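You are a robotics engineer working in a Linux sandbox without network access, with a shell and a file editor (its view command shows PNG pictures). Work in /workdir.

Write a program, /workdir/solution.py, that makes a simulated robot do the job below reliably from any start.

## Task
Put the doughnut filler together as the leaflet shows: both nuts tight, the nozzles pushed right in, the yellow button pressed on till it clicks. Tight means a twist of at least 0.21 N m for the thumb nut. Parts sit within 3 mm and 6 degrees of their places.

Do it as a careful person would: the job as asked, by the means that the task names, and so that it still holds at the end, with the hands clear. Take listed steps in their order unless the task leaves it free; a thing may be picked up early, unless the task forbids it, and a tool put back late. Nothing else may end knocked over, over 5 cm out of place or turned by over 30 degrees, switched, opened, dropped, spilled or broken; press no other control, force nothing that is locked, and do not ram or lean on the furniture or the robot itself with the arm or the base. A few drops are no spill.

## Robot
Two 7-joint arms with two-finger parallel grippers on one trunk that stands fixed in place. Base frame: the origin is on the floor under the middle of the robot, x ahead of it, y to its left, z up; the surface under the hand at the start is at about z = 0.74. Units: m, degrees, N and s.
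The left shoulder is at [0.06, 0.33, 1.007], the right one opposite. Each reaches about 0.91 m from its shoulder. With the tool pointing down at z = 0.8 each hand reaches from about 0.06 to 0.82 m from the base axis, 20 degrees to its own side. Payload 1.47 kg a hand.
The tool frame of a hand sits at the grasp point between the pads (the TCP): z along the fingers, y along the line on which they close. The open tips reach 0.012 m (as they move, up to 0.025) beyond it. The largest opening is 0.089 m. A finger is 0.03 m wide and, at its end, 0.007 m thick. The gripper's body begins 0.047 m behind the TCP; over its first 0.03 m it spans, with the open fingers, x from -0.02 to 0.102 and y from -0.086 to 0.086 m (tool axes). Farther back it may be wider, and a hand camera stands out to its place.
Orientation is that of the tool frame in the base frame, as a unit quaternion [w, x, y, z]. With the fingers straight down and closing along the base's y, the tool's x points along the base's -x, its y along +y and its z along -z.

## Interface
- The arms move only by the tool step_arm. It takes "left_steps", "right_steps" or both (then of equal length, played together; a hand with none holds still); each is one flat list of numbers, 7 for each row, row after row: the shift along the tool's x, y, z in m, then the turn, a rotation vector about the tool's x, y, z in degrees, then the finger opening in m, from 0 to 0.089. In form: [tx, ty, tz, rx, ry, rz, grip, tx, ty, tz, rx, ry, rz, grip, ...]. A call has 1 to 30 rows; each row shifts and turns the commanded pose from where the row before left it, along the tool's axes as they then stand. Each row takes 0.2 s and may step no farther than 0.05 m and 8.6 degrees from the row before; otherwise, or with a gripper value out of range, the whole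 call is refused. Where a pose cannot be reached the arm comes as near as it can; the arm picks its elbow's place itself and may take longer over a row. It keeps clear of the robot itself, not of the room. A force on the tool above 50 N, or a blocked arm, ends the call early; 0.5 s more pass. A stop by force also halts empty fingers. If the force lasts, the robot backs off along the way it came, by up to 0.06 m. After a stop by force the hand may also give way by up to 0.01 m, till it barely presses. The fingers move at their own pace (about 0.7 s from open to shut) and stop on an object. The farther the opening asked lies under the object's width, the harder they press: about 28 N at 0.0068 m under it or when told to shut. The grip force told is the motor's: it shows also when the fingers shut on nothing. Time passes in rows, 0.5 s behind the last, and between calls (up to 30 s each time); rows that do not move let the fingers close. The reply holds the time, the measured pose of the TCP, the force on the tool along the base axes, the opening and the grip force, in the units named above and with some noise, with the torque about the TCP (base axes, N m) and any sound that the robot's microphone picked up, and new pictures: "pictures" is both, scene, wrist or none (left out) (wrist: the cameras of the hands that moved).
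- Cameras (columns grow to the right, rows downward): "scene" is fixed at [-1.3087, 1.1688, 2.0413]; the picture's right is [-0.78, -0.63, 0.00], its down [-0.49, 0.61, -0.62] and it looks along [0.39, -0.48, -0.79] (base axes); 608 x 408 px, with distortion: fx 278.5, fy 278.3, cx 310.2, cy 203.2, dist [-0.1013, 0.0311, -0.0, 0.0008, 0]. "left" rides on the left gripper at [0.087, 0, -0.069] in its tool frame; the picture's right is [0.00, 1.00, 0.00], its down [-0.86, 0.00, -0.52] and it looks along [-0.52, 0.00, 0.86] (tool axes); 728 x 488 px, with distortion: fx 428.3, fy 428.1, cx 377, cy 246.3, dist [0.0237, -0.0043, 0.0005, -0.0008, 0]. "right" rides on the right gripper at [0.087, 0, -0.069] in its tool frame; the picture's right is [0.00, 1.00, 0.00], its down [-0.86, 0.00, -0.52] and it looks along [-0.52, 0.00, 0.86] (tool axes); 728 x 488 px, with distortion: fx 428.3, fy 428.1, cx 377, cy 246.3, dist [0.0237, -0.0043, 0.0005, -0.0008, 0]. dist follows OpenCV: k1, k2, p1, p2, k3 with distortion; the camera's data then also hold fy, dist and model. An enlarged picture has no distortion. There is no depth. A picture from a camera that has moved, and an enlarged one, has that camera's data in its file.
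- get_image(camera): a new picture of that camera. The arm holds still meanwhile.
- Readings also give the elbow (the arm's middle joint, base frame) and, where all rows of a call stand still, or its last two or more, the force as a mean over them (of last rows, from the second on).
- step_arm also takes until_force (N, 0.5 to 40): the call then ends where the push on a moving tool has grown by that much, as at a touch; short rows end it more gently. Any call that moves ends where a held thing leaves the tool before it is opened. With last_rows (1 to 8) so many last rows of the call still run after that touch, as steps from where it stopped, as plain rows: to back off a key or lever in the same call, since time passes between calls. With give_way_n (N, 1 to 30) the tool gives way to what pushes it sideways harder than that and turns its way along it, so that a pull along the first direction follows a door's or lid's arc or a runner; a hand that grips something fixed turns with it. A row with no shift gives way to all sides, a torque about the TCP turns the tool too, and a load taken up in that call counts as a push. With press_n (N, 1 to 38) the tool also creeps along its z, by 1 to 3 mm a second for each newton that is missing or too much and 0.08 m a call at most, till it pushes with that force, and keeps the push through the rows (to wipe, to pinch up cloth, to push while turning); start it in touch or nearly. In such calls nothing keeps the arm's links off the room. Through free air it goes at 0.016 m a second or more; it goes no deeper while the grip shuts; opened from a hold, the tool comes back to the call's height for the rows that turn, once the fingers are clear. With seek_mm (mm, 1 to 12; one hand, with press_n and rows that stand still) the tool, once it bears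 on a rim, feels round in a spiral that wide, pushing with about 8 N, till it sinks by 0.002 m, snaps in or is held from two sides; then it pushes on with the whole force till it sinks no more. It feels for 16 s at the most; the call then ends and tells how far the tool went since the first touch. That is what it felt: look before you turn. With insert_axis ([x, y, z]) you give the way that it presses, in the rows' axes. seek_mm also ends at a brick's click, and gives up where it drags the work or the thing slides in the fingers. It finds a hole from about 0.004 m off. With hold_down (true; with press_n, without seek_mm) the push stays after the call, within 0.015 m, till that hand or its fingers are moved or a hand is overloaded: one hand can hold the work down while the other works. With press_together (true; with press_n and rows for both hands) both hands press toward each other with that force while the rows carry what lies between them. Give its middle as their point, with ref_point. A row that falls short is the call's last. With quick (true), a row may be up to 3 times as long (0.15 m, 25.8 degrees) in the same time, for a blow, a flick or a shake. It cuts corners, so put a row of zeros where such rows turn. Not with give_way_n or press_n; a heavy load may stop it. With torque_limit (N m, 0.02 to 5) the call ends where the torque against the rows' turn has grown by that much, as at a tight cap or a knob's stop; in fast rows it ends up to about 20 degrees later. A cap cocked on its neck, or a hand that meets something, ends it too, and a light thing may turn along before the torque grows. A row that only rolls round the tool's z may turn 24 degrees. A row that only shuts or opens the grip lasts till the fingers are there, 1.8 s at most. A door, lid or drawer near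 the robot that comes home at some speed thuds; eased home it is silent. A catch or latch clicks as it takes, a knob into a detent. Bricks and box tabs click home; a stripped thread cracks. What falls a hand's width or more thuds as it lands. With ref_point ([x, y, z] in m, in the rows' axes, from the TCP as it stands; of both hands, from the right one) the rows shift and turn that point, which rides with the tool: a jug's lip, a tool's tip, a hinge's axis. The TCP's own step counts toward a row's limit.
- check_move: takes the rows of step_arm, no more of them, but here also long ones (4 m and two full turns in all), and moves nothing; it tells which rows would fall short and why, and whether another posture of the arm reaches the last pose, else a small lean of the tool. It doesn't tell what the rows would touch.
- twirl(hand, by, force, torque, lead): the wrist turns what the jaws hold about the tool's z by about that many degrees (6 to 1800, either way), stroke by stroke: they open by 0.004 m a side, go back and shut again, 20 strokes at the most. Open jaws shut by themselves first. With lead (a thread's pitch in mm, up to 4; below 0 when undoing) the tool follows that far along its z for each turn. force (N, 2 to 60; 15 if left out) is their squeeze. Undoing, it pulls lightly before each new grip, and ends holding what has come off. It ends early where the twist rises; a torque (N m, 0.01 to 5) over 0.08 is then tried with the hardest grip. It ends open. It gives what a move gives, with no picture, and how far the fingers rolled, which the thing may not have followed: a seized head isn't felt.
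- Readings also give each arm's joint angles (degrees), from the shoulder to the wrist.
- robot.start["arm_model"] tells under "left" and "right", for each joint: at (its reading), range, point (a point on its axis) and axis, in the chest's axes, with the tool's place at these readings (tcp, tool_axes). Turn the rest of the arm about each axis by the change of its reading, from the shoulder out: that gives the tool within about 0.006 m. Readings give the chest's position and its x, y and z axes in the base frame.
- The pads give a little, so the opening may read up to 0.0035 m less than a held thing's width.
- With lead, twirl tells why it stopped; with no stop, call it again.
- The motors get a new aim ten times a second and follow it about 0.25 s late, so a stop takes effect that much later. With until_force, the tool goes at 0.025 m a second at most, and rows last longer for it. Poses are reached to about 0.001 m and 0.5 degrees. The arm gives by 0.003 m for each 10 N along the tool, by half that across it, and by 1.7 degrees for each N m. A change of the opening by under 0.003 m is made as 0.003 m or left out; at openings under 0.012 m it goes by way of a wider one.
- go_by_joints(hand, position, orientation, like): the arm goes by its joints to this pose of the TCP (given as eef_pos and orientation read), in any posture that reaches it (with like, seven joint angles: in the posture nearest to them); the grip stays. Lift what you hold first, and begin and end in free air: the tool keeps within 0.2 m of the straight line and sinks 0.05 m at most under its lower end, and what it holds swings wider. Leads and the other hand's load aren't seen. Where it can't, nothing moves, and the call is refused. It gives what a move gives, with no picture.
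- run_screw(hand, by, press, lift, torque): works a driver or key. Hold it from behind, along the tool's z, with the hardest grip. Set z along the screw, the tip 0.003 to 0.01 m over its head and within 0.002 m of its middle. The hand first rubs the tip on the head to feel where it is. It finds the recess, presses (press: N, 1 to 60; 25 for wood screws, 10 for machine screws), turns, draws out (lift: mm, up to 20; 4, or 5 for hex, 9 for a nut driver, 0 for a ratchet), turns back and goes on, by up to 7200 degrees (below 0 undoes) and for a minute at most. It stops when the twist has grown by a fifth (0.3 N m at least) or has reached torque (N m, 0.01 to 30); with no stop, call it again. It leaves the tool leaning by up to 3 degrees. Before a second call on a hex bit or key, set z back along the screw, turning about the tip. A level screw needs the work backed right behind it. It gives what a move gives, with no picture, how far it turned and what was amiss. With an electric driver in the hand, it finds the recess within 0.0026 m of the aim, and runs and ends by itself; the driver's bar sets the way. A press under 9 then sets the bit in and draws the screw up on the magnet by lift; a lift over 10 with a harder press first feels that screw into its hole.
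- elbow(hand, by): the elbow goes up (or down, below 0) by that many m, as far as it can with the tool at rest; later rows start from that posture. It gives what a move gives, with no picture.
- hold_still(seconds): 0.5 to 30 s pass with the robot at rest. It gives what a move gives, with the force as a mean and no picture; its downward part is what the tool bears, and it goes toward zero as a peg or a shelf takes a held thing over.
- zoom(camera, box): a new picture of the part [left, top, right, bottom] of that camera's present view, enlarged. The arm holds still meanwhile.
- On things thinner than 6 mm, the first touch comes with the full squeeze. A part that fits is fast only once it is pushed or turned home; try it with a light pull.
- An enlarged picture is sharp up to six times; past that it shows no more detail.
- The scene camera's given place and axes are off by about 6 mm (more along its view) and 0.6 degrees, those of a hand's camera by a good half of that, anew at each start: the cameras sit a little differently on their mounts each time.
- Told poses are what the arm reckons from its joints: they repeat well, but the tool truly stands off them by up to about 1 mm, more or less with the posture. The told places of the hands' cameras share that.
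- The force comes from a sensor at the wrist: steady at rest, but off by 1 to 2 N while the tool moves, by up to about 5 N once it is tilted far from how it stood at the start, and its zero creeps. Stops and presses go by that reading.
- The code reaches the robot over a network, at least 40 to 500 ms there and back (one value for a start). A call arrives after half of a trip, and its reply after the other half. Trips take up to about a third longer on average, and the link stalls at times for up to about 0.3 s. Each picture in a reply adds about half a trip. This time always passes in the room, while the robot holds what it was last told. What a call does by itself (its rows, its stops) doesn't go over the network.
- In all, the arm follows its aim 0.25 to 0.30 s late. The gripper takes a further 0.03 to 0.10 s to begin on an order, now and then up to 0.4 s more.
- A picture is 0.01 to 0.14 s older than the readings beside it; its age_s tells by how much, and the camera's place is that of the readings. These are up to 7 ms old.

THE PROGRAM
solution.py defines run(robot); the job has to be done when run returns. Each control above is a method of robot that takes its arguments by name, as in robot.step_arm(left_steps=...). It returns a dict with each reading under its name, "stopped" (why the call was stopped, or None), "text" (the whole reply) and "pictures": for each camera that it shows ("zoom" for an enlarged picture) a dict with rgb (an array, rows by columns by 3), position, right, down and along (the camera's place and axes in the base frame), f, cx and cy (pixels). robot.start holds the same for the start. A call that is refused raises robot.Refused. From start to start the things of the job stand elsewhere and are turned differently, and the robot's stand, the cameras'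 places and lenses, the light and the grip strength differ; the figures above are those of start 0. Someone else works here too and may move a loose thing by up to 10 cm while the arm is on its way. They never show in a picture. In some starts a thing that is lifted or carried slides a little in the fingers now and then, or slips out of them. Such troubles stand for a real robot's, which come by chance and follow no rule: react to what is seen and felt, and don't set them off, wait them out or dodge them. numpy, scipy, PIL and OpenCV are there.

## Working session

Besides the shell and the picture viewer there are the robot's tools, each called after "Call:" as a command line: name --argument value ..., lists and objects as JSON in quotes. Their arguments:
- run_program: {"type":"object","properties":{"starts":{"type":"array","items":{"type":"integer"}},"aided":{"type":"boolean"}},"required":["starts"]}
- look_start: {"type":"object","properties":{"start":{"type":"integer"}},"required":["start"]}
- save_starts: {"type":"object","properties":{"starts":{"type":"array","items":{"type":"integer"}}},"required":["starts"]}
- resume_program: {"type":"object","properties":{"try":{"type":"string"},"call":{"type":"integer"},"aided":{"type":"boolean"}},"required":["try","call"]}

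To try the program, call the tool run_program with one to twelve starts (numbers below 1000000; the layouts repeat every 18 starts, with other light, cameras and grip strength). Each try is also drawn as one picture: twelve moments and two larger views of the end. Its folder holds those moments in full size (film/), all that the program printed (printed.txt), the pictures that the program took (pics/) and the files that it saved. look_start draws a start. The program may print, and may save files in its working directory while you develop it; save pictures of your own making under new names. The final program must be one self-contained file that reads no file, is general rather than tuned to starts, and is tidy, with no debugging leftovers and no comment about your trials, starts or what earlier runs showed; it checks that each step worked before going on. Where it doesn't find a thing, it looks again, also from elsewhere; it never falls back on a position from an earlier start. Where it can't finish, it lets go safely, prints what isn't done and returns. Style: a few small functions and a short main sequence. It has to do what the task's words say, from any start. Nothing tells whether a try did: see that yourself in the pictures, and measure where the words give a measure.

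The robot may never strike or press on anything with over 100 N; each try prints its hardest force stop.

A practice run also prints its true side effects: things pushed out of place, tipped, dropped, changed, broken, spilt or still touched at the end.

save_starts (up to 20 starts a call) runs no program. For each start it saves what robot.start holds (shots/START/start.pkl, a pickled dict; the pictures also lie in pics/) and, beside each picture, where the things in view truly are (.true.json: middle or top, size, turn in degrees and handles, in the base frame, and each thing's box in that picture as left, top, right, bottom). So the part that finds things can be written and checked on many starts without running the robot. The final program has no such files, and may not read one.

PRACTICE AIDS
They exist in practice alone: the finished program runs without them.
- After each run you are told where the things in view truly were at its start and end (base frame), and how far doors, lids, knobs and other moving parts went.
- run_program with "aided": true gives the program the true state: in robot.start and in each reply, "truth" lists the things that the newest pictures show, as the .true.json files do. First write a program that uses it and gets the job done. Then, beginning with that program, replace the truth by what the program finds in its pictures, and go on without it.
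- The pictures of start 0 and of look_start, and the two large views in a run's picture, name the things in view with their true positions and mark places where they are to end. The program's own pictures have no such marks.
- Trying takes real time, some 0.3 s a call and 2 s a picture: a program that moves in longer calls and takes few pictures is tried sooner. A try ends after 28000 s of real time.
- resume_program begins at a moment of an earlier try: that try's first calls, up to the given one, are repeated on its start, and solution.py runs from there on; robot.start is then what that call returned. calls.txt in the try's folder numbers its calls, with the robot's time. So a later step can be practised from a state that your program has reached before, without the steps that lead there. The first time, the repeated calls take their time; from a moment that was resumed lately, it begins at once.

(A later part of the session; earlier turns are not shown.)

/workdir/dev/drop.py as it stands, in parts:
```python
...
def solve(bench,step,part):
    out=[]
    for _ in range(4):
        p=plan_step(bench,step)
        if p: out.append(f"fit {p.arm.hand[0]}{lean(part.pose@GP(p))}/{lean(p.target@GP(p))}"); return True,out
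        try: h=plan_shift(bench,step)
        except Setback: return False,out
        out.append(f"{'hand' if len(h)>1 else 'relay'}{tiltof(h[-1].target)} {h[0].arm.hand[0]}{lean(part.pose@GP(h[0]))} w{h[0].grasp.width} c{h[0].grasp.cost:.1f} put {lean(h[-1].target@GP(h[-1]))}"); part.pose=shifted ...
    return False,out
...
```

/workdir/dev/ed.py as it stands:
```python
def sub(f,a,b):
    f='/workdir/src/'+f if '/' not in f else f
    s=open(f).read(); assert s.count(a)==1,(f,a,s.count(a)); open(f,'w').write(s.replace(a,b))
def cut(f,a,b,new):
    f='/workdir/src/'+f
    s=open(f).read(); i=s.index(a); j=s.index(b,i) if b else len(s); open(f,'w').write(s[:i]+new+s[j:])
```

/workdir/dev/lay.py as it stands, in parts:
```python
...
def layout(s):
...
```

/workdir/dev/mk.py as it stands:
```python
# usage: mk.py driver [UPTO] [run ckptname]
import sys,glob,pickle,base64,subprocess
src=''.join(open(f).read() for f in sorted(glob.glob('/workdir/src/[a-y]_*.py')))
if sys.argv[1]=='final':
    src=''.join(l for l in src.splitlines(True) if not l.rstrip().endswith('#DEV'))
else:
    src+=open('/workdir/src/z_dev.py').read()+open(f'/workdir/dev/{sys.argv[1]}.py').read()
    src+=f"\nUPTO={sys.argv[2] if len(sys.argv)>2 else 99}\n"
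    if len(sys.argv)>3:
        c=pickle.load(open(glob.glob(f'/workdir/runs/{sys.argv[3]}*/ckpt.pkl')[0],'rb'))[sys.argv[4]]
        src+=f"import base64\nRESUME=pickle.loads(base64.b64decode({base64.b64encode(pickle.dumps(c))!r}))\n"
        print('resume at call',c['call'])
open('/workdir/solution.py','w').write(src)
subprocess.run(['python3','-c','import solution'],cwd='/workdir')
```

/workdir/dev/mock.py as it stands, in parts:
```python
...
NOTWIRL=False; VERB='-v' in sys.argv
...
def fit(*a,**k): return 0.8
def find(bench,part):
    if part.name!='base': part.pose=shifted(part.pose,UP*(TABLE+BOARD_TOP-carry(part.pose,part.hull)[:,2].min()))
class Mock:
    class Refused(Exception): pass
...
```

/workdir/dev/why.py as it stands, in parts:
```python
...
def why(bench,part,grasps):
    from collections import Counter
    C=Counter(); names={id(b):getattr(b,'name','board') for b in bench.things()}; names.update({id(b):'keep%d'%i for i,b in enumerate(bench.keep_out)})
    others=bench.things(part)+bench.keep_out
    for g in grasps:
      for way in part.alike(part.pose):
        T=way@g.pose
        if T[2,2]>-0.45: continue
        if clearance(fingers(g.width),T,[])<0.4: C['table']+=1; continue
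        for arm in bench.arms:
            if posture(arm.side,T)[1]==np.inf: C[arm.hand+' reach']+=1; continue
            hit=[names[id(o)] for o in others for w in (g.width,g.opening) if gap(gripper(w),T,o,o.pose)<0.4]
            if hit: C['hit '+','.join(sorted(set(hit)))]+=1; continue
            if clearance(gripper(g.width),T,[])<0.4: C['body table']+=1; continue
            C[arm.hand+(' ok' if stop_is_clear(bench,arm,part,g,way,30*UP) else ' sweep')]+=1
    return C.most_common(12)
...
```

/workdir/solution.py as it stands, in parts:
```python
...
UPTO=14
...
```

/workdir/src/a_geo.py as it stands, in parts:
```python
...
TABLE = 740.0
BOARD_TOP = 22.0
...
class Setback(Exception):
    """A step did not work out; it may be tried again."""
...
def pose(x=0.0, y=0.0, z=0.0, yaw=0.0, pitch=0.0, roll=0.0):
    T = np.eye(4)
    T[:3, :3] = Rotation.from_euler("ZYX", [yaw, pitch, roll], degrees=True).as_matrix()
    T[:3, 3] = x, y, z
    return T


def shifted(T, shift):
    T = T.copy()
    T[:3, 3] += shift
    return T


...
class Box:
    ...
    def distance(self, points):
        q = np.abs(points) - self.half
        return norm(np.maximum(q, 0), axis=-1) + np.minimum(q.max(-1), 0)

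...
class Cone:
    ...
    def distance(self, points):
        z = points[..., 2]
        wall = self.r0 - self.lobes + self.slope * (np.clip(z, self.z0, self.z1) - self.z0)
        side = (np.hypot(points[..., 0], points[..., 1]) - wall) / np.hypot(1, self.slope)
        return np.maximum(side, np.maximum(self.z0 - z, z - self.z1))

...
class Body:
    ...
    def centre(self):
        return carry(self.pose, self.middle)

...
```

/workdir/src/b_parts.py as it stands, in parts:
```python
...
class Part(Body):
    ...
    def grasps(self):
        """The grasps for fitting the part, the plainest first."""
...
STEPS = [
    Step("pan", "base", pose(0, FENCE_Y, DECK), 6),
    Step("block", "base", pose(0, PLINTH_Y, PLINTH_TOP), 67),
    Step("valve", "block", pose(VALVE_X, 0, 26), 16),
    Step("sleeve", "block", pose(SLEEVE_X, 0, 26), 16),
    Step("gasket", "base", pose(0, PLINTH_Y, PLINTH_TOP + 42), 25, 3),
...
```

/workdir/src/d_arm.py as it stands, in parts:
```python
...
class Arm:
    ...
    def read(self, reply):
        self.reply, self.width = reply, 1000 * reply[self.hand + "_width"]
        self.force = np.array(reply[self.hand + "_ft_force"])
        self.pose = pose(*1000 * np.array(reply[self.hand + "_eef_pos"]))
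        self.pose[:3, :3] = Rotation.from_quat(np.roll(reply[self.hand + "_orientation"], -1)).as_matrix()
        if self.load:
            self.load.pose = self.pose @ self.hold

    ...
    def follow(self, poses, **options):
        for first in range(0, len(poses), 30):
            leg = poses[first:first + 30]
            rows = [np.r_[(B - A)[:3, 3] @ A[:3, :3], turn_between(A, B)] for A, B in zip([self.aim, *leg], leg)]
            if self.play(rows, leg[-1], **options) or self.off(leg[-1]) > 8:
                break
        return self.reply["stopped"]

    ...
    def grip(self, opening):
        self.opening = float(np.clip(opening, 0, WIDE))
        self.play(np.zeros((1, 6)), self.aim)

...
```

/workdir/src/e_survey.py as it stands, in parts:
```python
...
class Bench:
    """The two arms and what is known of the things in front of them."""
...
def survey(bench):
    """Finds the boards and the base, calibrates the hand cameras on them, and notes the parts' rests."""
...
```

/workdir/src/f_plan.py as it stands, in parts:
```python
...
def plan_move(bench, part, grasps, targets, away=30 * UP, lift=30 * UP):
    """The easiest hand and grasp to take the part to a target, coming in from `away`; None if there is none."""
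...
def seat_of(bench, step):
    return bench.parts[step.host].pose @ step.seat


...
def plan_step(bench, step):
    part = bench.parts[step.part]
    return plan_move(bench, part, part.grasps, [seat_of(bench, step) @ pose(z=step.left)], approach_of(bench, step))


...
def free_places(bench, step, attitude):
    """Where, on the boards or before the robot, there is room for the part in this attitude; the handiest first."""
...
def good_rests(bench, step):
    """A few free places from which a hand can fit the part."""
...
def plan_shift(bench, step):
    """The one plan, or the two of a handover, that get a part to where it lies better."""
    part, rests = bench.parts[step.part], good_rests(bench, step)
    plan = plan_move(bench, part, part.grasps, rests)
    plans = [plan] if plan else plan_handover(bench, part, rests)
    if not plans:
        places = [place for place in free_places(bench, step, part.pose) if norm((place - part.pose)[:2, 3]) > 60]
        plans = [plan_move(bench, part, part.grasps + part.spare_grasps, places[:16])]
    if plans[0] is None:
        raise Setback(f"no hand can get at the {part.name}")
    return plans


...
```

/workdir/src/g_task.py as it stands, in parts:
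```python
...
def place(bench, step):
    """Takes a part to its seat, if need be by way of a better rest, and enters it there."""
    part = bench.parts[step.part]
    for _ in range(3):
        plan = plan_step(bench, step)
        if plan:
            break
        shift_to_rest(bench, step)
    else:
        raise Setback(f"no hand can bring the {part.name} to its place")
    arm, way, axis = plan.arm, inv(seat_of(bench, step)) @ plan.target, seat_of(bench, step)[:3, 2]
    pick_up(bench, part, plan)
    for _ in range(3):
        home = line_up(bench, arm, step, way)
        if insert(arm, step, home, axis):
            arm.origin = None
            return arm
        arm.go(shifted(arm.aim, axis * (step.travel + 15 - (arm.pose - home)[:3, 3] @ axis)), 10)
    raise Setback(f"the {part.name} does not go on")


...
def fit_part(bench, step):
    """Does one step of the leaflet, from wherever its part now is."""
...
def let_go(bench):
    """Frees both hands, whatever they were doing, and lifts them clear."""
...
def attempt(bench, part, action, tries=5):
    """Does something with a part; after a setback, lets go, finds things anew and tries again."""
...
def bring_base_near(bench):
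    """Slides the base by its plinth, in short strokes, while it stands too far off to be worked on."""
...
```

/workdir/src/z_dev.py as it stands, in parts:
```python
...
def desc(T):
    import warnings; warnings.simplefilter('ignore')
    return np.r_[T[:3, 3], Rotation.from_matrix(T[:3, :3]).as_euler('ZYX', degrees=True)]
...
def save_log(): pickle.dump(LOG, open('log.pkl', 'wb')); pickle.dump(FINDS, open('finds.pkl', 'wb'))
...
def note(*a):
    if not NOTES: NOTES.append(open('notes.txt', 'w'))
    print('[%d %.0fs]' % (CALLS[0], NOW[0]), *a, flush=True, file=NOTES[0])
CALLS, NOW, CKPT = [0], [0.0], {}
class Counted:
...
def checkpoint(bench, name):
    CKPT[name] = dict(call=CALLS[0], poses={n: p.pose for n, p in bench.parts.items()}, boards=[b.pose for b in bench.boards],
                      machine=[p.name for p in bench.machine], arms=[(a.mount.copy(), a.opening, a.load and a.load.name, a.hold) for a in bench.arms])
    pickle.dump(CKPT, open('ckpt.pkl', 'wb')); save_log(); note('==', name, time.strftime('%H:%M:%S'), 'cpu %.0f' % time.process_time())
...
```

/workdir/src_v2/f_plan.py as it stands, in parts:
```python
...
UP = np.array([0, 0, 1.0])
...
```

```bash
cd /workdir && pkill -f drop.py; cat > /tmp/e.py <<'EOF'
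exec(open('/workdir/dev/ed.py').read())
sub('f_plan.py','''        plans = [plan_move(bench, part, part.grasps + part.spare_grasps, places[:16])]
    if plans[0] is None:
''','''        moves = (plan_move(bench, part, [grasp], places[:16]) for grasp in part.grasps + part.spare_grasps)
        plans = list(itertools.islice(filter(None, moves), 1))
    if not plans:
''')
sub('g_task.py','''    for _ in range(3):
        plan = plan_step(bench, step)''','''    for _ in range(4):
        plan = plan_step(bench, step)''')
EOF
python3 /tmp/e.py; cat > dev/r7.py <<'EOF'
# forced drops with the real search
import zlib
RESUME=None; NOTWIRL=True; RNG=[None]; DROPPED=set(); PDROP=0.4
def DROP(arm,poses):
    part=arm.load
    if part.name in DROPPED or arm.origin is None: return False
    DROPPED.add(part.name)
    if RNG[0].random()>PDROP: return False
    k=max(2,int(RNG[0].uniform(0.05,1.0)*len(poses)))
    arm.follow(poses[1:k]); arm.load=None; note('  TEST DROP',part.name,'at %d/%d'%(k,len(poses)),desc(part.pose))
    arm.grip(arm.grasp.width+6)
    raise Setback(f"the {part.name} slipped out of the fingers (test)")
def run(robot):
    seed=zlib.crc32(np.ascontiguousarray(robot.start['pictures']['left']['rgb']).tobytes()); RNG[0]=np.random.default_rng(seed)
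    bench=Bench(Counted(robot))
    try:
        survey(bench); checkpoint(bench,'survey')
        attempt(bench,bench.machine[0],lambda: bring_base_near(bench),3)
        for step in STEPS[:UPTO]:
            part=bench.parts[step.part]
            checkpoint(bench,step.part)
            try: attempt(bench,part,lambda: fit_part(bench,step),4)
            except Setback as e:
                note('GAVE UP',e); print('GAVE UP',e)
                if step.part in('block','sleeve','gasket','plate','plunger','hopper'): break
            if NOW[0]>2200: break
        checkpoint(bench,'end')
    except Exception as e: traceback.print_exc(); note('CRASH',e)
    finally:
        save_log()
        try: let_go(bench)
        except Exception: traceback.print_exc()
EOF
sed -i 's/(a.mount.copy(), a.opening/(a.mount.copy(), a.opening/' src/z_dev.py
sed -i 's/def find(bench,part):/def find(bench,part):\n    return/' dev/mock.py
OMP_NUM_THREADS=1 timeout 500 python3 dev/mock.py 13 4 5 2>&1 | tail -20; python3 dev/mk.py r7
```

```text
pull room 61.86315740601173 {0: 0}
layout 13 sim 770 calls 266 cpu 21
Traceback (most recent call last):
  File "/workdir/dev/mock.py", line 46, in <module>
    for st in STEPS: attempt(bench,bench.parts[st.part],lambda: fit_part(bench,st),2)
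                     ~~~~~~~^^^^^^^^^^^^^^^^^^^^^^^^^^^^^^^^^^^^^^^^^^^^^^^^^^^^^^^^^
  File "<string>", line 397, in attempt
Setback: the nozzle 2 could not be dealt with
pull room 42.88867424044979 {0: 0}
nozzle 2: no hand can get at the nozzle 2
nozzle 2: no hand can get at the nozzle 2
layout 4 sim 602 calls 177 cpu 55
pull room 108.98650299018554 {0: 5, 15: 4, 30: 1, 45: 0}
pull room 58.98650301630046 {0: 0}
layout 5 sim 820 calls 298 cpu 213
```

```bash
cd /workdir && cat > /tmp/d.py <<'EOF'
exec(open('/workdir/dev/why.py').read().split("if __name__=='__main__':\n  ims")[0])
bench,_=layout(4); step=STEPS[9]
for st in STEPS[:9]: bench.parts[st.part].pose=seat_of(bench,st); bench.machine.append(bench.parts[st.part])
part=bench.parts['nozzle 2']; print(part.centre(), desc(seat_of(bench,step)))
print(why(bench,part,part.grasps[::3]))
fp=free_places(bench,step,pose(roll=90)); print(len(fp),[p[:3,3].round().tolist() for p in fp[::4]])
rests=good_rests(bench,step); print([desc(r).round() for r in rests])
p=plan_move(bench,part,part.grasps,fp); print(p and (p.arm.hand,desc(p.target)))
EOF
OMP_NUM_THREADS=1 python3 /tmp/d.py
```

```text
[802.62 776.25 779.  ] [628.63 475.19 815.    15.     0.    90.  ]Traceback (most recent call last):
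  File "/tmp/d.py", line 5, in <module>
    print(why(bench,part,part.grasps[::3]))
          ~~~^^^^^^^^^^^^^^^^^^^^^^^^^^^^^
  File "<string>", line 10, in why
NameError: name 'fingers' is not defined. Did you mean: 'fingertip'?
```

```bash
cd /workdir && sed -i 's/fingers(g.width)/gripper(g.width)/' dev/why.py; OMP_NUM_THREADS=1 python3 /tmp/d.py
```

```text
[802.62 776.25 779.  ] [628.63 475.19 815.    15.     0.    90.  ]
[('right reach', 1007), ('left reach', 917), ('table', 99), ('hit board', 88), ('left ok', 2)]
44 [[400.0, 246.0, 750.0], [515.0, 244.0, 772.0], [400.0, 146.0, 750.0], [498.0, 116.0, 772.0], [572.0, 104.0, 772.0], [400.0, 46.0, 750.0], [400.0, -54.0, 750.0], [500.0, -54.0, 750.0], [400.0, -154.0, 750.0], [500.0, -154.0, 750.0], [718.0, 758.0, 772.0]]
[array([400., 246., 750.,   0.,   0.,  90.]), array([354., 200., 750.,  90.,   0.,  90.]), array([400., 154., 750., 180.,   0.,  90.]), array([446., 200., 750., -90.,   0.,  90.]), array([515., 244., 772.,   0.,   0.,  90.]), array([470., 199., 772.,  90.,   0.,  90.])]
('left', array([469.5, 199. , 771.5, -90. ,  50. , -90. ]))
```

```bash
cd /workdir && python3 - <<'EOF'
exec(open('/workdir/dev/ed.py').read())
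sub('/workdir/dev/mock.py',"    return\n    if part.name!='base': part.pose=shifted(part.pose,UP*(TABLE+BOARD_TOP-","    on=min(b.distance(np.array([[*part.centre()[:2],750]]))[0] for b in bench.boards)<0\n    if part.name!='base': part.pose=shifted(part.pose,UP*(TABLE+BOARD_TOP*on-")
EOF
OMP_NUM_THREADS=1 timeout 500 python3 dev/mock.py 4 16 2>&1 | tail -20; python3 dev/mk.py r7
```

```text
pull room 42.88867424044979 {0: 0}
layout 4 sim 761 calls 273 cpu 29
pull room 81.12119282771187 {0: 0}
layout 16 sim 753 calls 265 cpu 13
```

Call:
run_program --starts '[100,101,102,103,104,105,106,107,108,109]'

```text
start 100: the program ran to its end; ended at 325 s after 97 calls; force stops 0; side effects: none; picture: runs/024_start100/film.png
truly, at the start (base frame, m): doughnut filler base middle [0.636, -0.009, 0.804], turned -79.0 degrees; drip pan middle [0.553, -0.294, 0.772], turned -77.0 degrees; pump block middle [0.724, 0.277, 0.783], turned -91.0 degrees; red valve middle [0.584, -0.42, 0.775], turned -77.0 degrees; green sleeve middle [0.657, -0.404, 0.778], turned -77.0 degrees; gasket middle [0.536, 0.279, 0.771], turned -91.0 degrees; head plate middle [0.628, 0.278, 0.782], turned -91.0 degrees; custard hopper middle [0.747, -0.452, 0.813], turned 91.0 degrees; hopper lid middle [0.776, -0.224, 0.78], turned -77.0 degrees; plunger middle [0.705, -0.342, 0.792], turned -77.0 degrees; filling nozzle middle [0.805, 0.345, 0.779], turned -1.0 degrees; filling nozzle middle [0.803, 0.217, 0.779], turned -1.0 degrees; thumb nut middle [0.62, -0.238, 0.77], turned -77.0 degrees; thumb nut middle [0.637, -0.311, 0.77], turned -77.0 degrees; plunger button middle [0.686, -0.265, 0.776], turned -77.0 degrees; drying board middle [0.664, 0.278, 0.761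], turned -91.0 degrees
truly, at the end (base frame, m): doughnut filler base middle [0.636, -0.009, 0.804], turned -79.0 degrees; drip pan middle [0.597, -0.018, 0.778], turned 101.0 degrees; pump block middle [0.809, 0.098, 0.775], turned -63.0 degrees; red valve middle [0.584, -0.42, 0.775], turned -77.0 degrees; gasket middle [0.536, 0.279, 0.771], turned -91.0 degrees; head plate middle [0.628, 0.278, 0.782], turned -91.0 degrees; custard hopper middle [0.747, -0.452, 0.813], turned 91.0 degrees; hopper lid middle [0.776, -0.224, 0.78], turned -77.0 degrees; filling nozzle middle [0.806, 0.345, 0.779], turned -1.0 degrees; filling nozzle middle [0.804, 0.223, 0.779], turned 1.0 degrees; plunger button middle [0.686, -0.265, 0.776], turned -77.0 degrees; drying board middle [0.664, 0.278, 0.761], turned -91.0 degrees; leaflet middle [1.013, 0.306, 0.873], turned -92.0 degrees
block: the block slipped out of the fingers (test)
block: no hand can get at the block
block: no hand can get at the block
block: no hand can get at the block
GAVE UP the block could not be dealt with

start 101: the program ran to its end; ended at 1487 s after 555 calls; force stops 0; side effects: none; picture: runs/024_start101/film.png
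truly, at the start (base frame, m): doughnut filler base middle [0.399, 0.001, 0.804], turned 3.0 degrees; drip pan middle [0.323, -0.238, 0.772], turned -97.0 degrees; pump block middle [0.537, 0.262, 0.783], turned -84.0 degrees; green sleeve middle [0.384, -0.376, 0.778], turned -97.0 degrees; gasket middle [0.35, 0.241, 0.771], turned -84.0 degrees; head plate middle [0.442, 0.251, 0.782], turned -84.0 degrees; custard hopper middle [0.539, -0.386, 0.817], turned -97.0 degrees; hopper lid middle [0.557, -0.247, 0.78], turned -97.0 degrees; plunger middle [0.45, -0.334, 0.792], turned -97.0 degrees; filling nozzle middle [0.609, 0.34, 0.779], turned 6.0 degrees; filling nozzle middle [0.623, 0.213, 0.779], turned 6.0 degrees; thumb nut middle [0.405, -0.208, 0.77], turned -97.0 degrees; thumb nut middle [0.396, -0.282, 0.77], turned -97.0 degrees; plunger button middle [0.458, -0.255, 0.776], turned -97.0 degrees; drying board middle [0.444, -0.303, 0.751], turned -97.0 degrees; drying board middle [0.478, 0.255, 0.761], turned -84.0 degrees
truly, at the end (base frame, m): doughnut filler base middle [0.4, 0.001, 0.804], turned 3.0 degrees; drip pan middle [0.401, -0.038, 0.778], turned -177.0 degrees; pump block middle [0.397, 0.042, 0.821], turned 3.0 degrees; green sleeve middle [0.438, 0.044, 0.842], turned 80.0 degrees; gasket middle [0.397, 0.041, 0.843], turned 3.0 degrees; head plate middle [0.397, 0.042, 0.857], turned 3.0 degrees; custard hopper middle [0.363, 0.039, 0.924], turned -177.0 degrees; hopper lid middle [0.364, 0.04, 1.007], turned 54.0 degrees; plunger middle [0.438, 0.044, 0.874], turned -42.0 degrees; filling nozzle middle [0.432, -0.01, 0.812], turned 3.0 degrees; filling nozzle middle [0.368, -0.014, 0.812], turned 2.0 degrees; thumb nut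 middle [0.32, 0.037, 0.875], turned 121.0 degrees; thumb nut middle [0.475, 0.046, 0.875], turned 3.0 degrees; plunger button middle [0.438, 0.044, 0.925], turned -77.0 degrees; checked napkin middle [0.392, 0.583, 0.758], its own corners [[0.468, 0.646, 0.741], [0.397, 0.59, 0.741], [0.441, 0.477, 0.741], [0.281, 0.631, 0.741]], 29% lying open; drying board middle [0.478, 0.255, 0.761], turned -84.0 degrees
valve: the valve slipped out of the fingers (test)
nut 1: the nut 1 slipped out of the fingers (test)
nozzle 1: the nozzle 1 slipped out of the fingers (test)
button: the button slipped out of the fingers (test)
lid: the lid is not where it was

start 102: the program ran to its end; ended at 1922 s after 658 calls; force stops 0; side effects: none; picture: runs/024_start102/film.png
truly, at the start (base frame, m): doughnut filler base middle [0.547, 0.076, 0.804], turned -115.0 degrees; drip pan middle [0.473, -0.197, 0.772], turned -94.0 degrees; pump block middle [0.669, 0.369, 0.783], turned -89.0 degrees; red valve middle [0.467, -0.327, 0.775], turned -94.0 degrees; green sleeve middle [0.542, -0.332, 0.778], turned -94.0 degrees; gasket middle [0.481, 0.367, 0.771], turned -89.0 degrees; head plate middle [0.573, 0.368, 0.782], turned -89.0 degrees; custard hopper middle [0.697, -0.332, 0.817], turned -94.0 degrees; hopper lid middle [0.707, -0.192, 0.78], turned -94.0 degrees; plunger middle [0.605, -0.286, 0.792], turned -94.0 degrees; filling nozzle middle [0.749, 0.439, 0.779], turned 1.0 degrees; filling nozzle middle [0.75, 0.311, 0.779], turned 1.0 degrees; thumb nut middle [0.553, -0.162, 0.77], turned -94.0 degrees; thumb nut middle [0.548, -0.237, 0.77], turned -94.0 degrees; plunger button middle [0.608, -0.206, 0.776], turned -94.0 degrees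; drying board middle [0.597, -0.255, 0.751], turned -94.0 degrees
truly, at the end (base frame, m): doughnut filler base middle [0.547, 0.076, 0.804], turned -115.0 degrees; drip pan middle [0.51, 0.093, 0.778], turned -116.0 degrees; pump block middle [0.584, 0.059, 0.821], turned -115.0 degrees; red valve middle [0.609, -0.121, 0.748], turned -77.0 degrees; head plate middle [0.583, 0.059, 0.857], turned -115.0 degrees; custard hopper middle [0.597, 0.09, 0.924], turned -40.0 degrees; hopper lid middle [0.666, -0.036, 0.758], turned -74.0 degrees; drying board middle [0.597, -0.255, 0.751], turned -94.0 degrees
pan: the pan slipped out of the fingers (test)
pan: the pan is not between the fingers
pan: the pan is not between the fingers
block: the block slipped out of the fingers (test)
valve: the valve slipped out of the fingers (test)
valve: no hand can get at the valve
valve: no hand can get at the valve
valve: no hand can get at the valve
GAVE UP the valve could not be dealt with
sleeve: the sleeve slipped out of the fingers (test)
nut 2: the nut 2 slipped out of the fingers (test)
nozzle 1: the nozzle 1 slipped out of the fingers (test)
plunger: the plunger slipped out of the fingers (test)
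lid: the lid slipped out of the fingers (test)
lid: the fingers met something on the way to the lid
lid: the fingers met something on the way to the lid
lid: the fingers met something on the way to the lid
GAVE UP the lid could not be dealt with

start 103: the program ran to its end; ended at 783 s after 301 calls; force stops 0; side effects: none; picture: runs/024_start103/film.png
truly, at the start (base frame, m): doughnut filler base middle [0.451, -0.006, 0.804], turned -89.0 degrees; drip pan middle [0.289, -0.245, 0.772], turned -91.0 degrees; pump block middle [0.56, 0.329, 0.783], turned -91.0 degrees; red valve middle [0.289, -0.375, 0.775], turned -91.0 degrees; green sleeve middle [0.364, -0.376, 0.778], turned -91.0 degrees; gasket middle [0.372, 0.332, 0.771], turned -91.0 degrees; head plate middle [0.464, 0.331, 0.782], turned -91.0 degrees; custard hopper middle [0.519, -0.37, 0.817], turned -91.0 degrees; hopper lid middle [0.522, -0.23, 0.78], turned -91.0 degrees; plunger middle [0.425, -0.328, 0.792], turned -91.0 degrees; filling nozzle middle [0.641, 0.398, 0.779], turned -1.0 degrees; filling nozzle middle [0.639, 0.27, 0.779], turned -1.0 degrees; thumb nut middle [0.367, -0.206, 0.77], turned -91.0 degrees; thumb nut middle [0.366, -0.281, 0.77], turned -91.0 degrees; plunger button middle [0.425, -0.248, 0.776], turned -91.0 degrees; drying board middle [0.5, 0.33, 0.761], turned -91.0 degrees
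truly, at the end (base frame, m): doughnut filler base middle [0.451, -0.006, 0.804], turned -89.0 degrees; drip pan middle [0.411, -0.006, 0.778], turned 91.0 degrees; pump block middle [0.491, -0.005, 0.821], turned -89.0 degrees; green sleeve middle [0.492, -0.045, 0.842], turned 168.0 degrees; gasket middle [0.49, -0.005, 0.843], turned -89.0 degrees; head plate middle [0.475, 0.221, 0.776], turned -89.0 degrees; custard hopper middle [0.519, -0.37, 0.817], turned -91.0 degrees; hopper lid middle [0.522, -0.23, 0.78], turned -91.0 degrees; plunger middle [0.425, -0.328, 0.792], turned -91.0 degrees; thumb nut middle [0.367, -0.206, 0.77], turned -91.0 degrees; thumb nut middle [0.366, -0.281, 0.77], turned -91.0 degrees; plunger button middle [0.425, -0.248, 0.776], turned -91.0 degrees; drying board middle [0.5, 0.33, 0.761], turned -91.0 degrees; leaflet middle [0.795, 0.349, 0.873], turned -90.0 degrees; drying board middle [0.415, -0.298, 0.751], turned -91.0 degrees
pan: the pan slipped out of the fingers (test)
block: the block slipped out of the fingers (test)
block: the fingers met something on the way to the block
sleeve: the sleeve slipped out of the fingers (test)
plate: the plate slipped out of the fingers (test)
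plate: the plate slipped out of the fingers
plate: go_by_joints was refused: it found no way there; nothing moved
plate: go_by_joints was refused: it found no way there; nothing moved
GAVE UP the plate could not be dealt with

start 104: the program ran to its end; ended at 2059 s after 713 calls; force stops 0; side effects: none; picture: runs/024_start104/film.png
truly, at the start (base frame, m): doughnut filler base middle [0.545, 0.025, 0.804], turned -29.0 degrees; drip pan middle [0.41, -0.213, 0.772], turned -89.0 degrees; pump block middle [0.624, 0.312, 0.783], turned -93.0 degrees; red valve middle [0.416, -0.343, 0.775], turned -89.0 degrees; green sleeve middle [0.491, -0.341, 0.778], turned -89.0 degrees; gasket middle [0.436, 0.321, 0.771], turned -93.0 degrees; head plate middle [0.528, 0.317, 0.782], turned -93.0 degrees; custard hopper middle [0.657, -0.461, 0.781], turned 177.0 degrees; hopper lid middle [0.642, -0.188, 0.78], turned -89.0 degrees; plunger middle [0.55, -0.29, 0.792], turned -89.0 degrees; filling nozzle middle [0.707, 0.378, 0.779], turned -3.0 degrees; filling nozzle middle [0.701, 0.25, 0.779], turned -3.0 degrees; thumb nut middle [0.487, -0.171, 0.77], turned -89.0 degrees; thumb nut middle [0.489, -0.246, 0.77], turned -89.0 degrees; plunger button middle [0.546, -0.21, 0.776], turned -89.0 degrees; drying board middle [0.564, 0.315, 0.761], turned -93.0 degrees
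truly, at the end (base frame, m): doughnut filler base middle [0.545, 0.025, 0.804], turned -29.0 degrees; drip pan middle [0.525, -0.01, 0.778], turned 151.0 degrees; pump block middle [0.564, 0.061, 0.821], turned -29.0 degrees; red valve middle [0.534, 0.077, 0.839], turned 46.0 degrees; green sleeve middle [0.599, 0.041, 0.842], turned 61.0 degrees; gasket middle [0.563, 0.06, 0.843], turned -29.0 degrees; head plate middle [0.563, 0.06, 0.857], turned -29.0 degrees; custard hopper middle [0.534, 0.076, 0.924], turned -82.0 degrees; hopper lid middle [0.535, 0.075, 1.007], turned -34.0 degrees; plunger middle [0.599, 0.041, 0.874], turned -19.0 degrees; filling nozzle middle [0.71, 0.075, 0.749], turned -61.0 degrees; filling nozzle middle [0.51, 0.029, 0.812], turned -28.0 degrees; thumb nut middle [0.495, 0.098, 0.875], turned -25.0 degrees; thumb nut middle [0.632, 0.023, 0.875], turned -133.0 degrees; plunger button middle [0.599, 0.041, 0.925], turned -44.0 degrees; checked napkin middle [0.492, 0.583, 0.758], its own corners [[0.568, 0.646, 0.741], [0.497, 0.59, 0.741], [0.541, 0.477, 0.741], [0.381, 0.631, 0.741]], 29% lying open
truly, parts that move: cream mailer front wall turns from 90 (shut) to 0 (open) degrees: 0 at the start, 0 to 0 on the way, 0 at the end
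block: the block is not where it was
block: go_by_joints was refused: it found no way there; nothing moved
gasket: the gasket slipped out of the fingers (test)
gasket: the gasket is not between the fingers
nut 1: the nut 1 slipped out of the fingers (test)
nut 2: the nut 2 slipped out of the fingers (test)
nozzle 2: the nozzle 2 slipped out of the fingers (test)
nozzle 2: no hand can get at the nozzle 2
nozzle 2: no hand can get at the nozzle 2
nozzle 2: no hand can get at the nozzle 2
GAVE UP the nozzle 2 could not be dealt with
plunger: the plunger slipped out of the fingers (test)
hopper: the hopper is not where it was
lid: the lid slipped out of the fingers (test)

start 105: the program ran to its end; ended at 1881 s after 852 calls; force stops 0; side effects: none; picture: runs/024_start105/film.png
truly, at the start (base frame, m): doughnut filler base middle [0.558, -0.036, 0.804], turned -144.0 degrees; drip pan middle [0.436, -0.27, 0.772], turned -90.0 degrees; pump block middle [0.643, 0.267, 0.783], turned -82.0 degrees; red valve middle [0.438, -0.4, 0.775], turned -90.0 degrees; green sleeve middle [0.513, -0.4, 0.778], turned -90.0 degrees; gasket middle [0.457, 0.24, 0.771], turned -82.0 degrees; head plate middle [0.548, 0.253, 0.782], turned -82.0 degrees; custard hopper middle [0.668, -0.391, 0.817], turned -90.0 degrees; hopper lid middle [0.669, -0.251, 0.78], turned -90.0 degrees; plunger middle [0.573, -0.351, 0.792], turned -90.0 degrees; filling nozzle middle [0.712, 0.348, 0.779], turned 8.0 degrees; filling nozzle middle [0.731, 0.221, 0.779], turned 8.0 degrees; thumb nut middle [0.514, -0.23, 0.77], turned -90.0 degrees; thumb nut middle [0.514, -0.305, 0.77], turned -90.0 degrees; plunger button middle [0.572, -0.271, 0.776], turned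 -90.0 degrees; drying board middle [0.563, -0.32, 0.751], turned -90.0 degrees
truly, at the end (base frame, m): doughnut filler base middle [0.558, -0.036, 0.804], turned -144.0 degrees; drip pan middle [0.536, -0.003, 0.778], turned 36.0 degrees; pump block middle [0.581, -0.069, 0.821], turned -144.0 degrees; red valve middle [0.608, -0.05, 0.839], turned 64.0 degrees; green sleeve middle [0.549, -0.092, 0.842], turned -89.0 degrees; gasket middle [0.581, -0.069, 0.843], turned -144.0 degrees; head plate middle [0.58, -0.068, 0.857], turned -144.0 degrees; custard hopper middle [0.608, -0.049, 0.924], turned -170.0 degrees; hopper lid middle [0.608, -0.049, 1.007], turned -96.0 degrees; plunger middle [0.549, -0.092, 0.874], turned 81.0 degrees; filling nozzle middle [0.523, -0.044, 0.812], turned -144.0 degrees; filling nozzle middle [0.575, -0.007, 0.812], turned -144.0 degrees; thumb nut middle [0.645, -0.023, 0.875], turned 144.0 degrees; thumb nut middle [0.518, -0.114, 0.875], turned -10.0 degrees; plunger button middle [0.549, -0.092, 0.925], turned 46.0 degrees; checked napkin middle [0.542, 0.533, 0.758], its own corners [[0.618, 0.596, 0.741], [0.547, 0.54, 0.741], [0.591, 0.427, 0.741], [0.431, 0.581, 0.741]], 29% lying open
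pan: the pan slipped out of the fingers (test)
pan: the pan does not sit in its place
valve: the valve slipped out of the fingers (test)
sleeve: the sleeve slipped out of the fingers (test)
gasket: the gasket slipped out of the fingers (test)
nut 2: the nut 2 slipped out of the fingers (test)
button: the button slipped out of the fingers (test)
hopper: the hopper does not go on
lid: the lid is not where it was

start 106: the program ran to its end; ended at 2831 s after 940 calls; force stops 0; side effects: none; picture: runs/024_start106/film.png
truly, at the start (base frame, m): doughnut filler base middle [0.529, 0.379, 0.804], turned 40.0 degrees; drip pan middle [0.354, 0.087, 0.772], turned -85.0 degrees; pump block middle [0.603, 0.66, 0.783], turned -91.0 degrees; red valve middle [0.368, -0.042, 0.775], turned -85.0 degrees; green sleeve middle [0.443, -0.036, 0.778], turned -85.0 degrees; gasket middle [0.415, 0.663, 0.771], turned -91.0 degrees; head plate middle [0.507, 0.662, 0.782], turned -91.0 degrees; custard hopper middle [0.596, -0.013, 0.817], turned -85.0 degrees; hopper lid middle [0.584, 0.127, 0.78], turned -85.0 degrees; plunger middle [0.498, 0.019, 0.792], turned -85.0 degrees; filling nozzle middle [0.684, 0.729, 0.779], turned -1.0 degrees; filling nozzle middle [0.682, 0.601, 0.779], turned -1.0 degrees; thumb nut middle [0.428, 0.133, 0.77], turned -85.0 degrees; thumb nut middle [0.435, 0.059, 0.77], turned -85.0 degrees; plunger button middle [0.49, 0.098, 0.776], turned -85.0 degrees; drying board middle [0.486, 0.048, 0.751], turned -85.0 degrees
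truly, at the end (base frame, m): doughnut filler base middle [0.529, 0.379, 0.804], turned 40.0 degrees; drip pan middle [0.555, 0.348, 0.778], turned 40.0 degrees; pump block middle [0.503, 0.411, 0.821], turned 40.0 degrees; gasket middle [0.503, 0.411, 0.843], turned 40.0 degrees; head plate middle [0.503, 0.411, 0.857], turned 40.0 degrees; custard hopper middle [0.403, -0.201, 0.813], turned -92.0 degrees; hopper lid middle [0.584, 0.127, 0.78], turned -85.0 degrees; filling nozzle middle [0.513, 0.348, 0.812], turned 39.0 degrees; plunger button middle [0.9, 0.37, 0.757], turned -131.0 degrees; drying board middle [0.486, 0.048, 0.751], turned -85.0 degrees
sleeve: the sleeve slipped out of the fingers (test)
nut 2: the nut 2 slipped out of the fingers (test)
nut 2: go_by_joints was refused: it found no way there; nothing moved
button: the button slipped out of the fingers (test)
button: the button was not found
button: the button was not found
button: the button was not found
GAVE UP the button could not be dealt with
hopper: the hopper slipped out of the fingers (test)
hopper: no hand can bring the hopper to its place
hopper: no hand can bring the hopper to its place
hopper: no hand can bring the hopper to its place
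GAVE UP the hopper could not be dealt with

start 107: the program ran to its end; ended at 1280 s after 550 calls; force stops 0; side effects: none; picture: runs/024_start107/film.png
truly, at the start (base frame, m): doughnut filler base middle [0.53, 0.169, 0.804], turned -3.0 degrees; drip pan middle [0.404, -0.132, 0.772], turned -89.0 degrees; pump block middle [0.606, 0.42, 0.783], turned -89.0 degrees; red valve middle [0.408, -0.262, 0.775], turned -89.0 degrees; green sleeve middle [0.483, -0.261, 0.778], turned -89.0 degrees; gasket middle [0.418, 0.418, 0.771], turned -89.0 degrees; head plate middle [0.51, 0.419, 0.782], turned -89.0 degrees; custard hopper middle [0.638, -0.249, 0.817], turned -89.0 degrees; hopper lid middle [0.637, -0.109, 0.78], turned -89.0 degrees; plunger middle [0.543, -0.211, 0.792], turned -89.0 degrees; filling nozzle middle [0.685, 0.49, 0.779], turned 1.0 degrees; filling nozzle middle [0.686, 0.362, 0.779], turned 1.0 degrees; thumb nut middle [0.481, -0.091, 0.77], turned -89.0 degrees; thumb nut middle [0.482, -0.166, 0.77], turned -89.0 degrees; plunger button middle [0.54, -0.131, 0.776], turned -89.0 degrees; drying board middle [0.532, -0.181, 0.751], turned -89.0 degrees
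truly, at the end (base frame, m): doughnut filler base middle [0.53, 0.169, 0.804], turned -3.0 degrees; drip pan middle [0.528, 0.129, 0.778], turned -3.0 degrees; pump block middle [0.531, 0.21, 0.821], turned -3.0 degrees; head plate middle [0.532, 0.21, 0.857], turned -3.0 degrees; custard hopper middle [0.499, 0.211, 0.924], turned -49.0 degrees; hopper lid middle [0.499, 0.211, 1.007], turned -78.0 degrees; filling nozzle middle [0.561, 0.154, 0.812], turned -2.0 degrees; filling nozzle middle [0.497, 0.158, 0.812], turned -2.0 degrees; thumb nut middle [0.61, 0.206, 0.875], turned -48.0 degrees; plunger button middle [0.572, 0.207, 0.925], turned 57.0 degrees; drying board middle [0.546, 0.419, 0.761], turned -89.0 degrees
truly, parts that move: cream mailer front wall turns from 90 (shut) to 0 (open) degrees: 0 at the start, 0 to 0 on the way, 0 at the end
pan: the pan slipped out of the fingers (test)
block: the block slipped out of the fingers (test)
sleeve: the sleeve slipped out of the fingers (test)
plate: the plate slipped out of the fingers (test)
nut 1: the nut 1 slipped out of the fingers (test)
nut 2: the nut 2 slipped out of the fingers (test)
button: the button slipped out of the fingers (test)

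start 108: the program ran to its end; ended at 1452 s after 456 calls; force stops 0; side effects: none; picture: runs/024_start108/film.png
truly, at the start (base frame, m): doughnut filler base middle [0.385, -0.033, 0.804], turned -142.0 degrees; drip pan middle [0.275, -0.279, 0.772], turned -94.0 degrees; pump block middle [0.5, 0.26, 0.783], turned -92.0 degrees; gasket middle [0.313, 0.265, 0.771], turned -92.0 degrees; head plate middle [0.405, 0.262, 0.782], turned -92.0 degrees; custard hopper middle [0.499, -0.415, 0.817], turned -94.0 degrees; hopper lid middle [0.509, -0.275, 0.78], turned -94.0 degrees; plunger middle [0.407, -0.368, 0.792], turned -94.0 degrees; filling nozzle middle [0.582, 0.327, 0.779], turned -2.0 degrees; filling nozzle middle [0.579, 0.199, 0.779], turned -2.0 degrees; plunger button middle [0.41, -0.288, 0.776], turned -94.0 degrees; drying board middle [0.399, -0.337, 0.751], turned -94.0 degrees; drying board middle [0.44, 0.261, 0.761], turned -92.0 degrees
truly, at the end (base frame, m): doughnut filler base middle [0.385, -0.032, 0.804], turned -142.0 degrees; drip pan middle [0.361, 0.0, 0.778], turned -142.0 degrees; pump block middle [0.409, -0.065, 0.821], turned -142.0 degrees; red valve middle [0.437, -0.044, 0.839], turned 158.0 degrees; green sleeve middle [0.377, -0.089, 0.842], turned -126.0 degrees; gasket middle [0.41, -0.065, 0.843], turned -142.0 degrees; head plate middle [0.409, -0.065, 0.857], turned -142.0 degrees; custard hopper middle [0.499, -0.415, 0.817], turned -94.0 degrees; filling nozzle middle [0.351, -0.042, 0.812], turned -142.0 degrees; filling nozzle middle [0.401, -0.003, 0.812], turned -142.0 degrees; thumb nut middle [0.347, -0.112, 0.875], turned -143.0 degrees; plunger button middle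 [0.41, -0.288, 0.776], turned -94.0 degrees; drying board middle [0.399, -0.337, 0.751], turned -94.0 degrees
nut 2: the nut 2 slipped out of the fingers (test)
plunger: the plunger slipped out of the fingers (test)
plunger: the left hand did not arrive (out of reach)
plunger: the left hand did not arrive (out of reach)
plunger: the left hand did not arrive (out of reach)
GAVE UP the plunger could not be dealt with

start 109: the program ran to its end; ended at 1443 s after 421 calls; force stops 0; side effects: none; picture: runs/024_start109/film.png
truly, at the start (base frame, m): doughnut filler base middle [0.376, -0.289, 0.804], turned 179.0 degrees; drip pan middle [0.328, -0.502, 0.772], turned -102.0 degrees; pump block middle [0.497, -0.01, 0.783], turned -85.0 degrees; green sleeve middle [0.377, -0.645, 0.778], turned -102.0 degrees; gasket middle [0.31, -0.026, 0.771], turned -85.0 degrees; head plate middle [0.401, -0.018, 0.782], turned -85.0 degrees; custard hopper middle [0.53, -0.668, 0.817], turned -102.0 degrees; hopper lid middle [0.56, -0.531, 0.78], turned -102.0 degrees; plunger middle [0.446, -0.609, 0.792], turned -102.0 degrees; filling nozzle middle [0.571, 0.066, 0.779], turned 5.0 degrees; filling nozzle middle [0.582, -0.062, 0.779], turned 5.0 degrees; thumb nut middle [0.412, -0.479, 0.77], turned -102.0 degrees; thumb nut middle [0.397, -0.552, 0.77], turned -102.0 degrees; plunger button middle [0.461, -0.53, 0.776], turned -102.0 degrees; drying board middle [0.437, -0.015, 0.761], turned -85.0 degrees; drying board middle [0.442, -0.578, 0.751], turned -102.0 degrees
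truly, at the end (base frame, m): doughnut filler base middle [0.376, -0.289, 0.804], turned 179.0 degrees; pump block middle [0.375, -0.329, 0.821], turned 179.0 degrees; gasket middle [0.31, -0.026, 0.771], turned -85.0 degrees; head plate middle [0.401, -0.018, 0.782], turned -85.0 degrees; custard hopper middle [0.53, -0.668, 0.817], turned -102.0 degrees; hopper lid middle [0.56, -0.531, 0.78], turned -102.0 degrees; filling nozzle middle [0.572, 0.066, 0.779], turned 5.0 degrees; plunger button middle [0.461, -0.53, 0.776], turned -102.0 degrees; checked napkin middle [0.394, 0.284, 0.757], its own corners [[0.469, 0.346, 0.741], [0.398, 0.29, 0.741], [0.456, 0.202, 0.741], [0.282, 0.331, 0.741]], 28% lying open; drying board middle [0.437, -0.015, 0.761], turned -85.0 degrees; leaflet middle [0.757, 0.113, 0.873], turned -88.0 degrees
pan: the pan slipped out of the fingers (test)
pan: no hand can get at the pan
pan: no hand can get at the pan
pan: no hand can get at the pan
GAVE UP the pan could not be dealt with
sleeve: the sleeve slipped out of the fingers (test)
sleeve: go_by_joints was refused: it found no way there; nothing moved
sleeve: go_by_joints was refused: it found no way there; nothing moved
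sleeve: the sleeve is not between the fingers
GAVE UP the sleeve could not be dealt with
```

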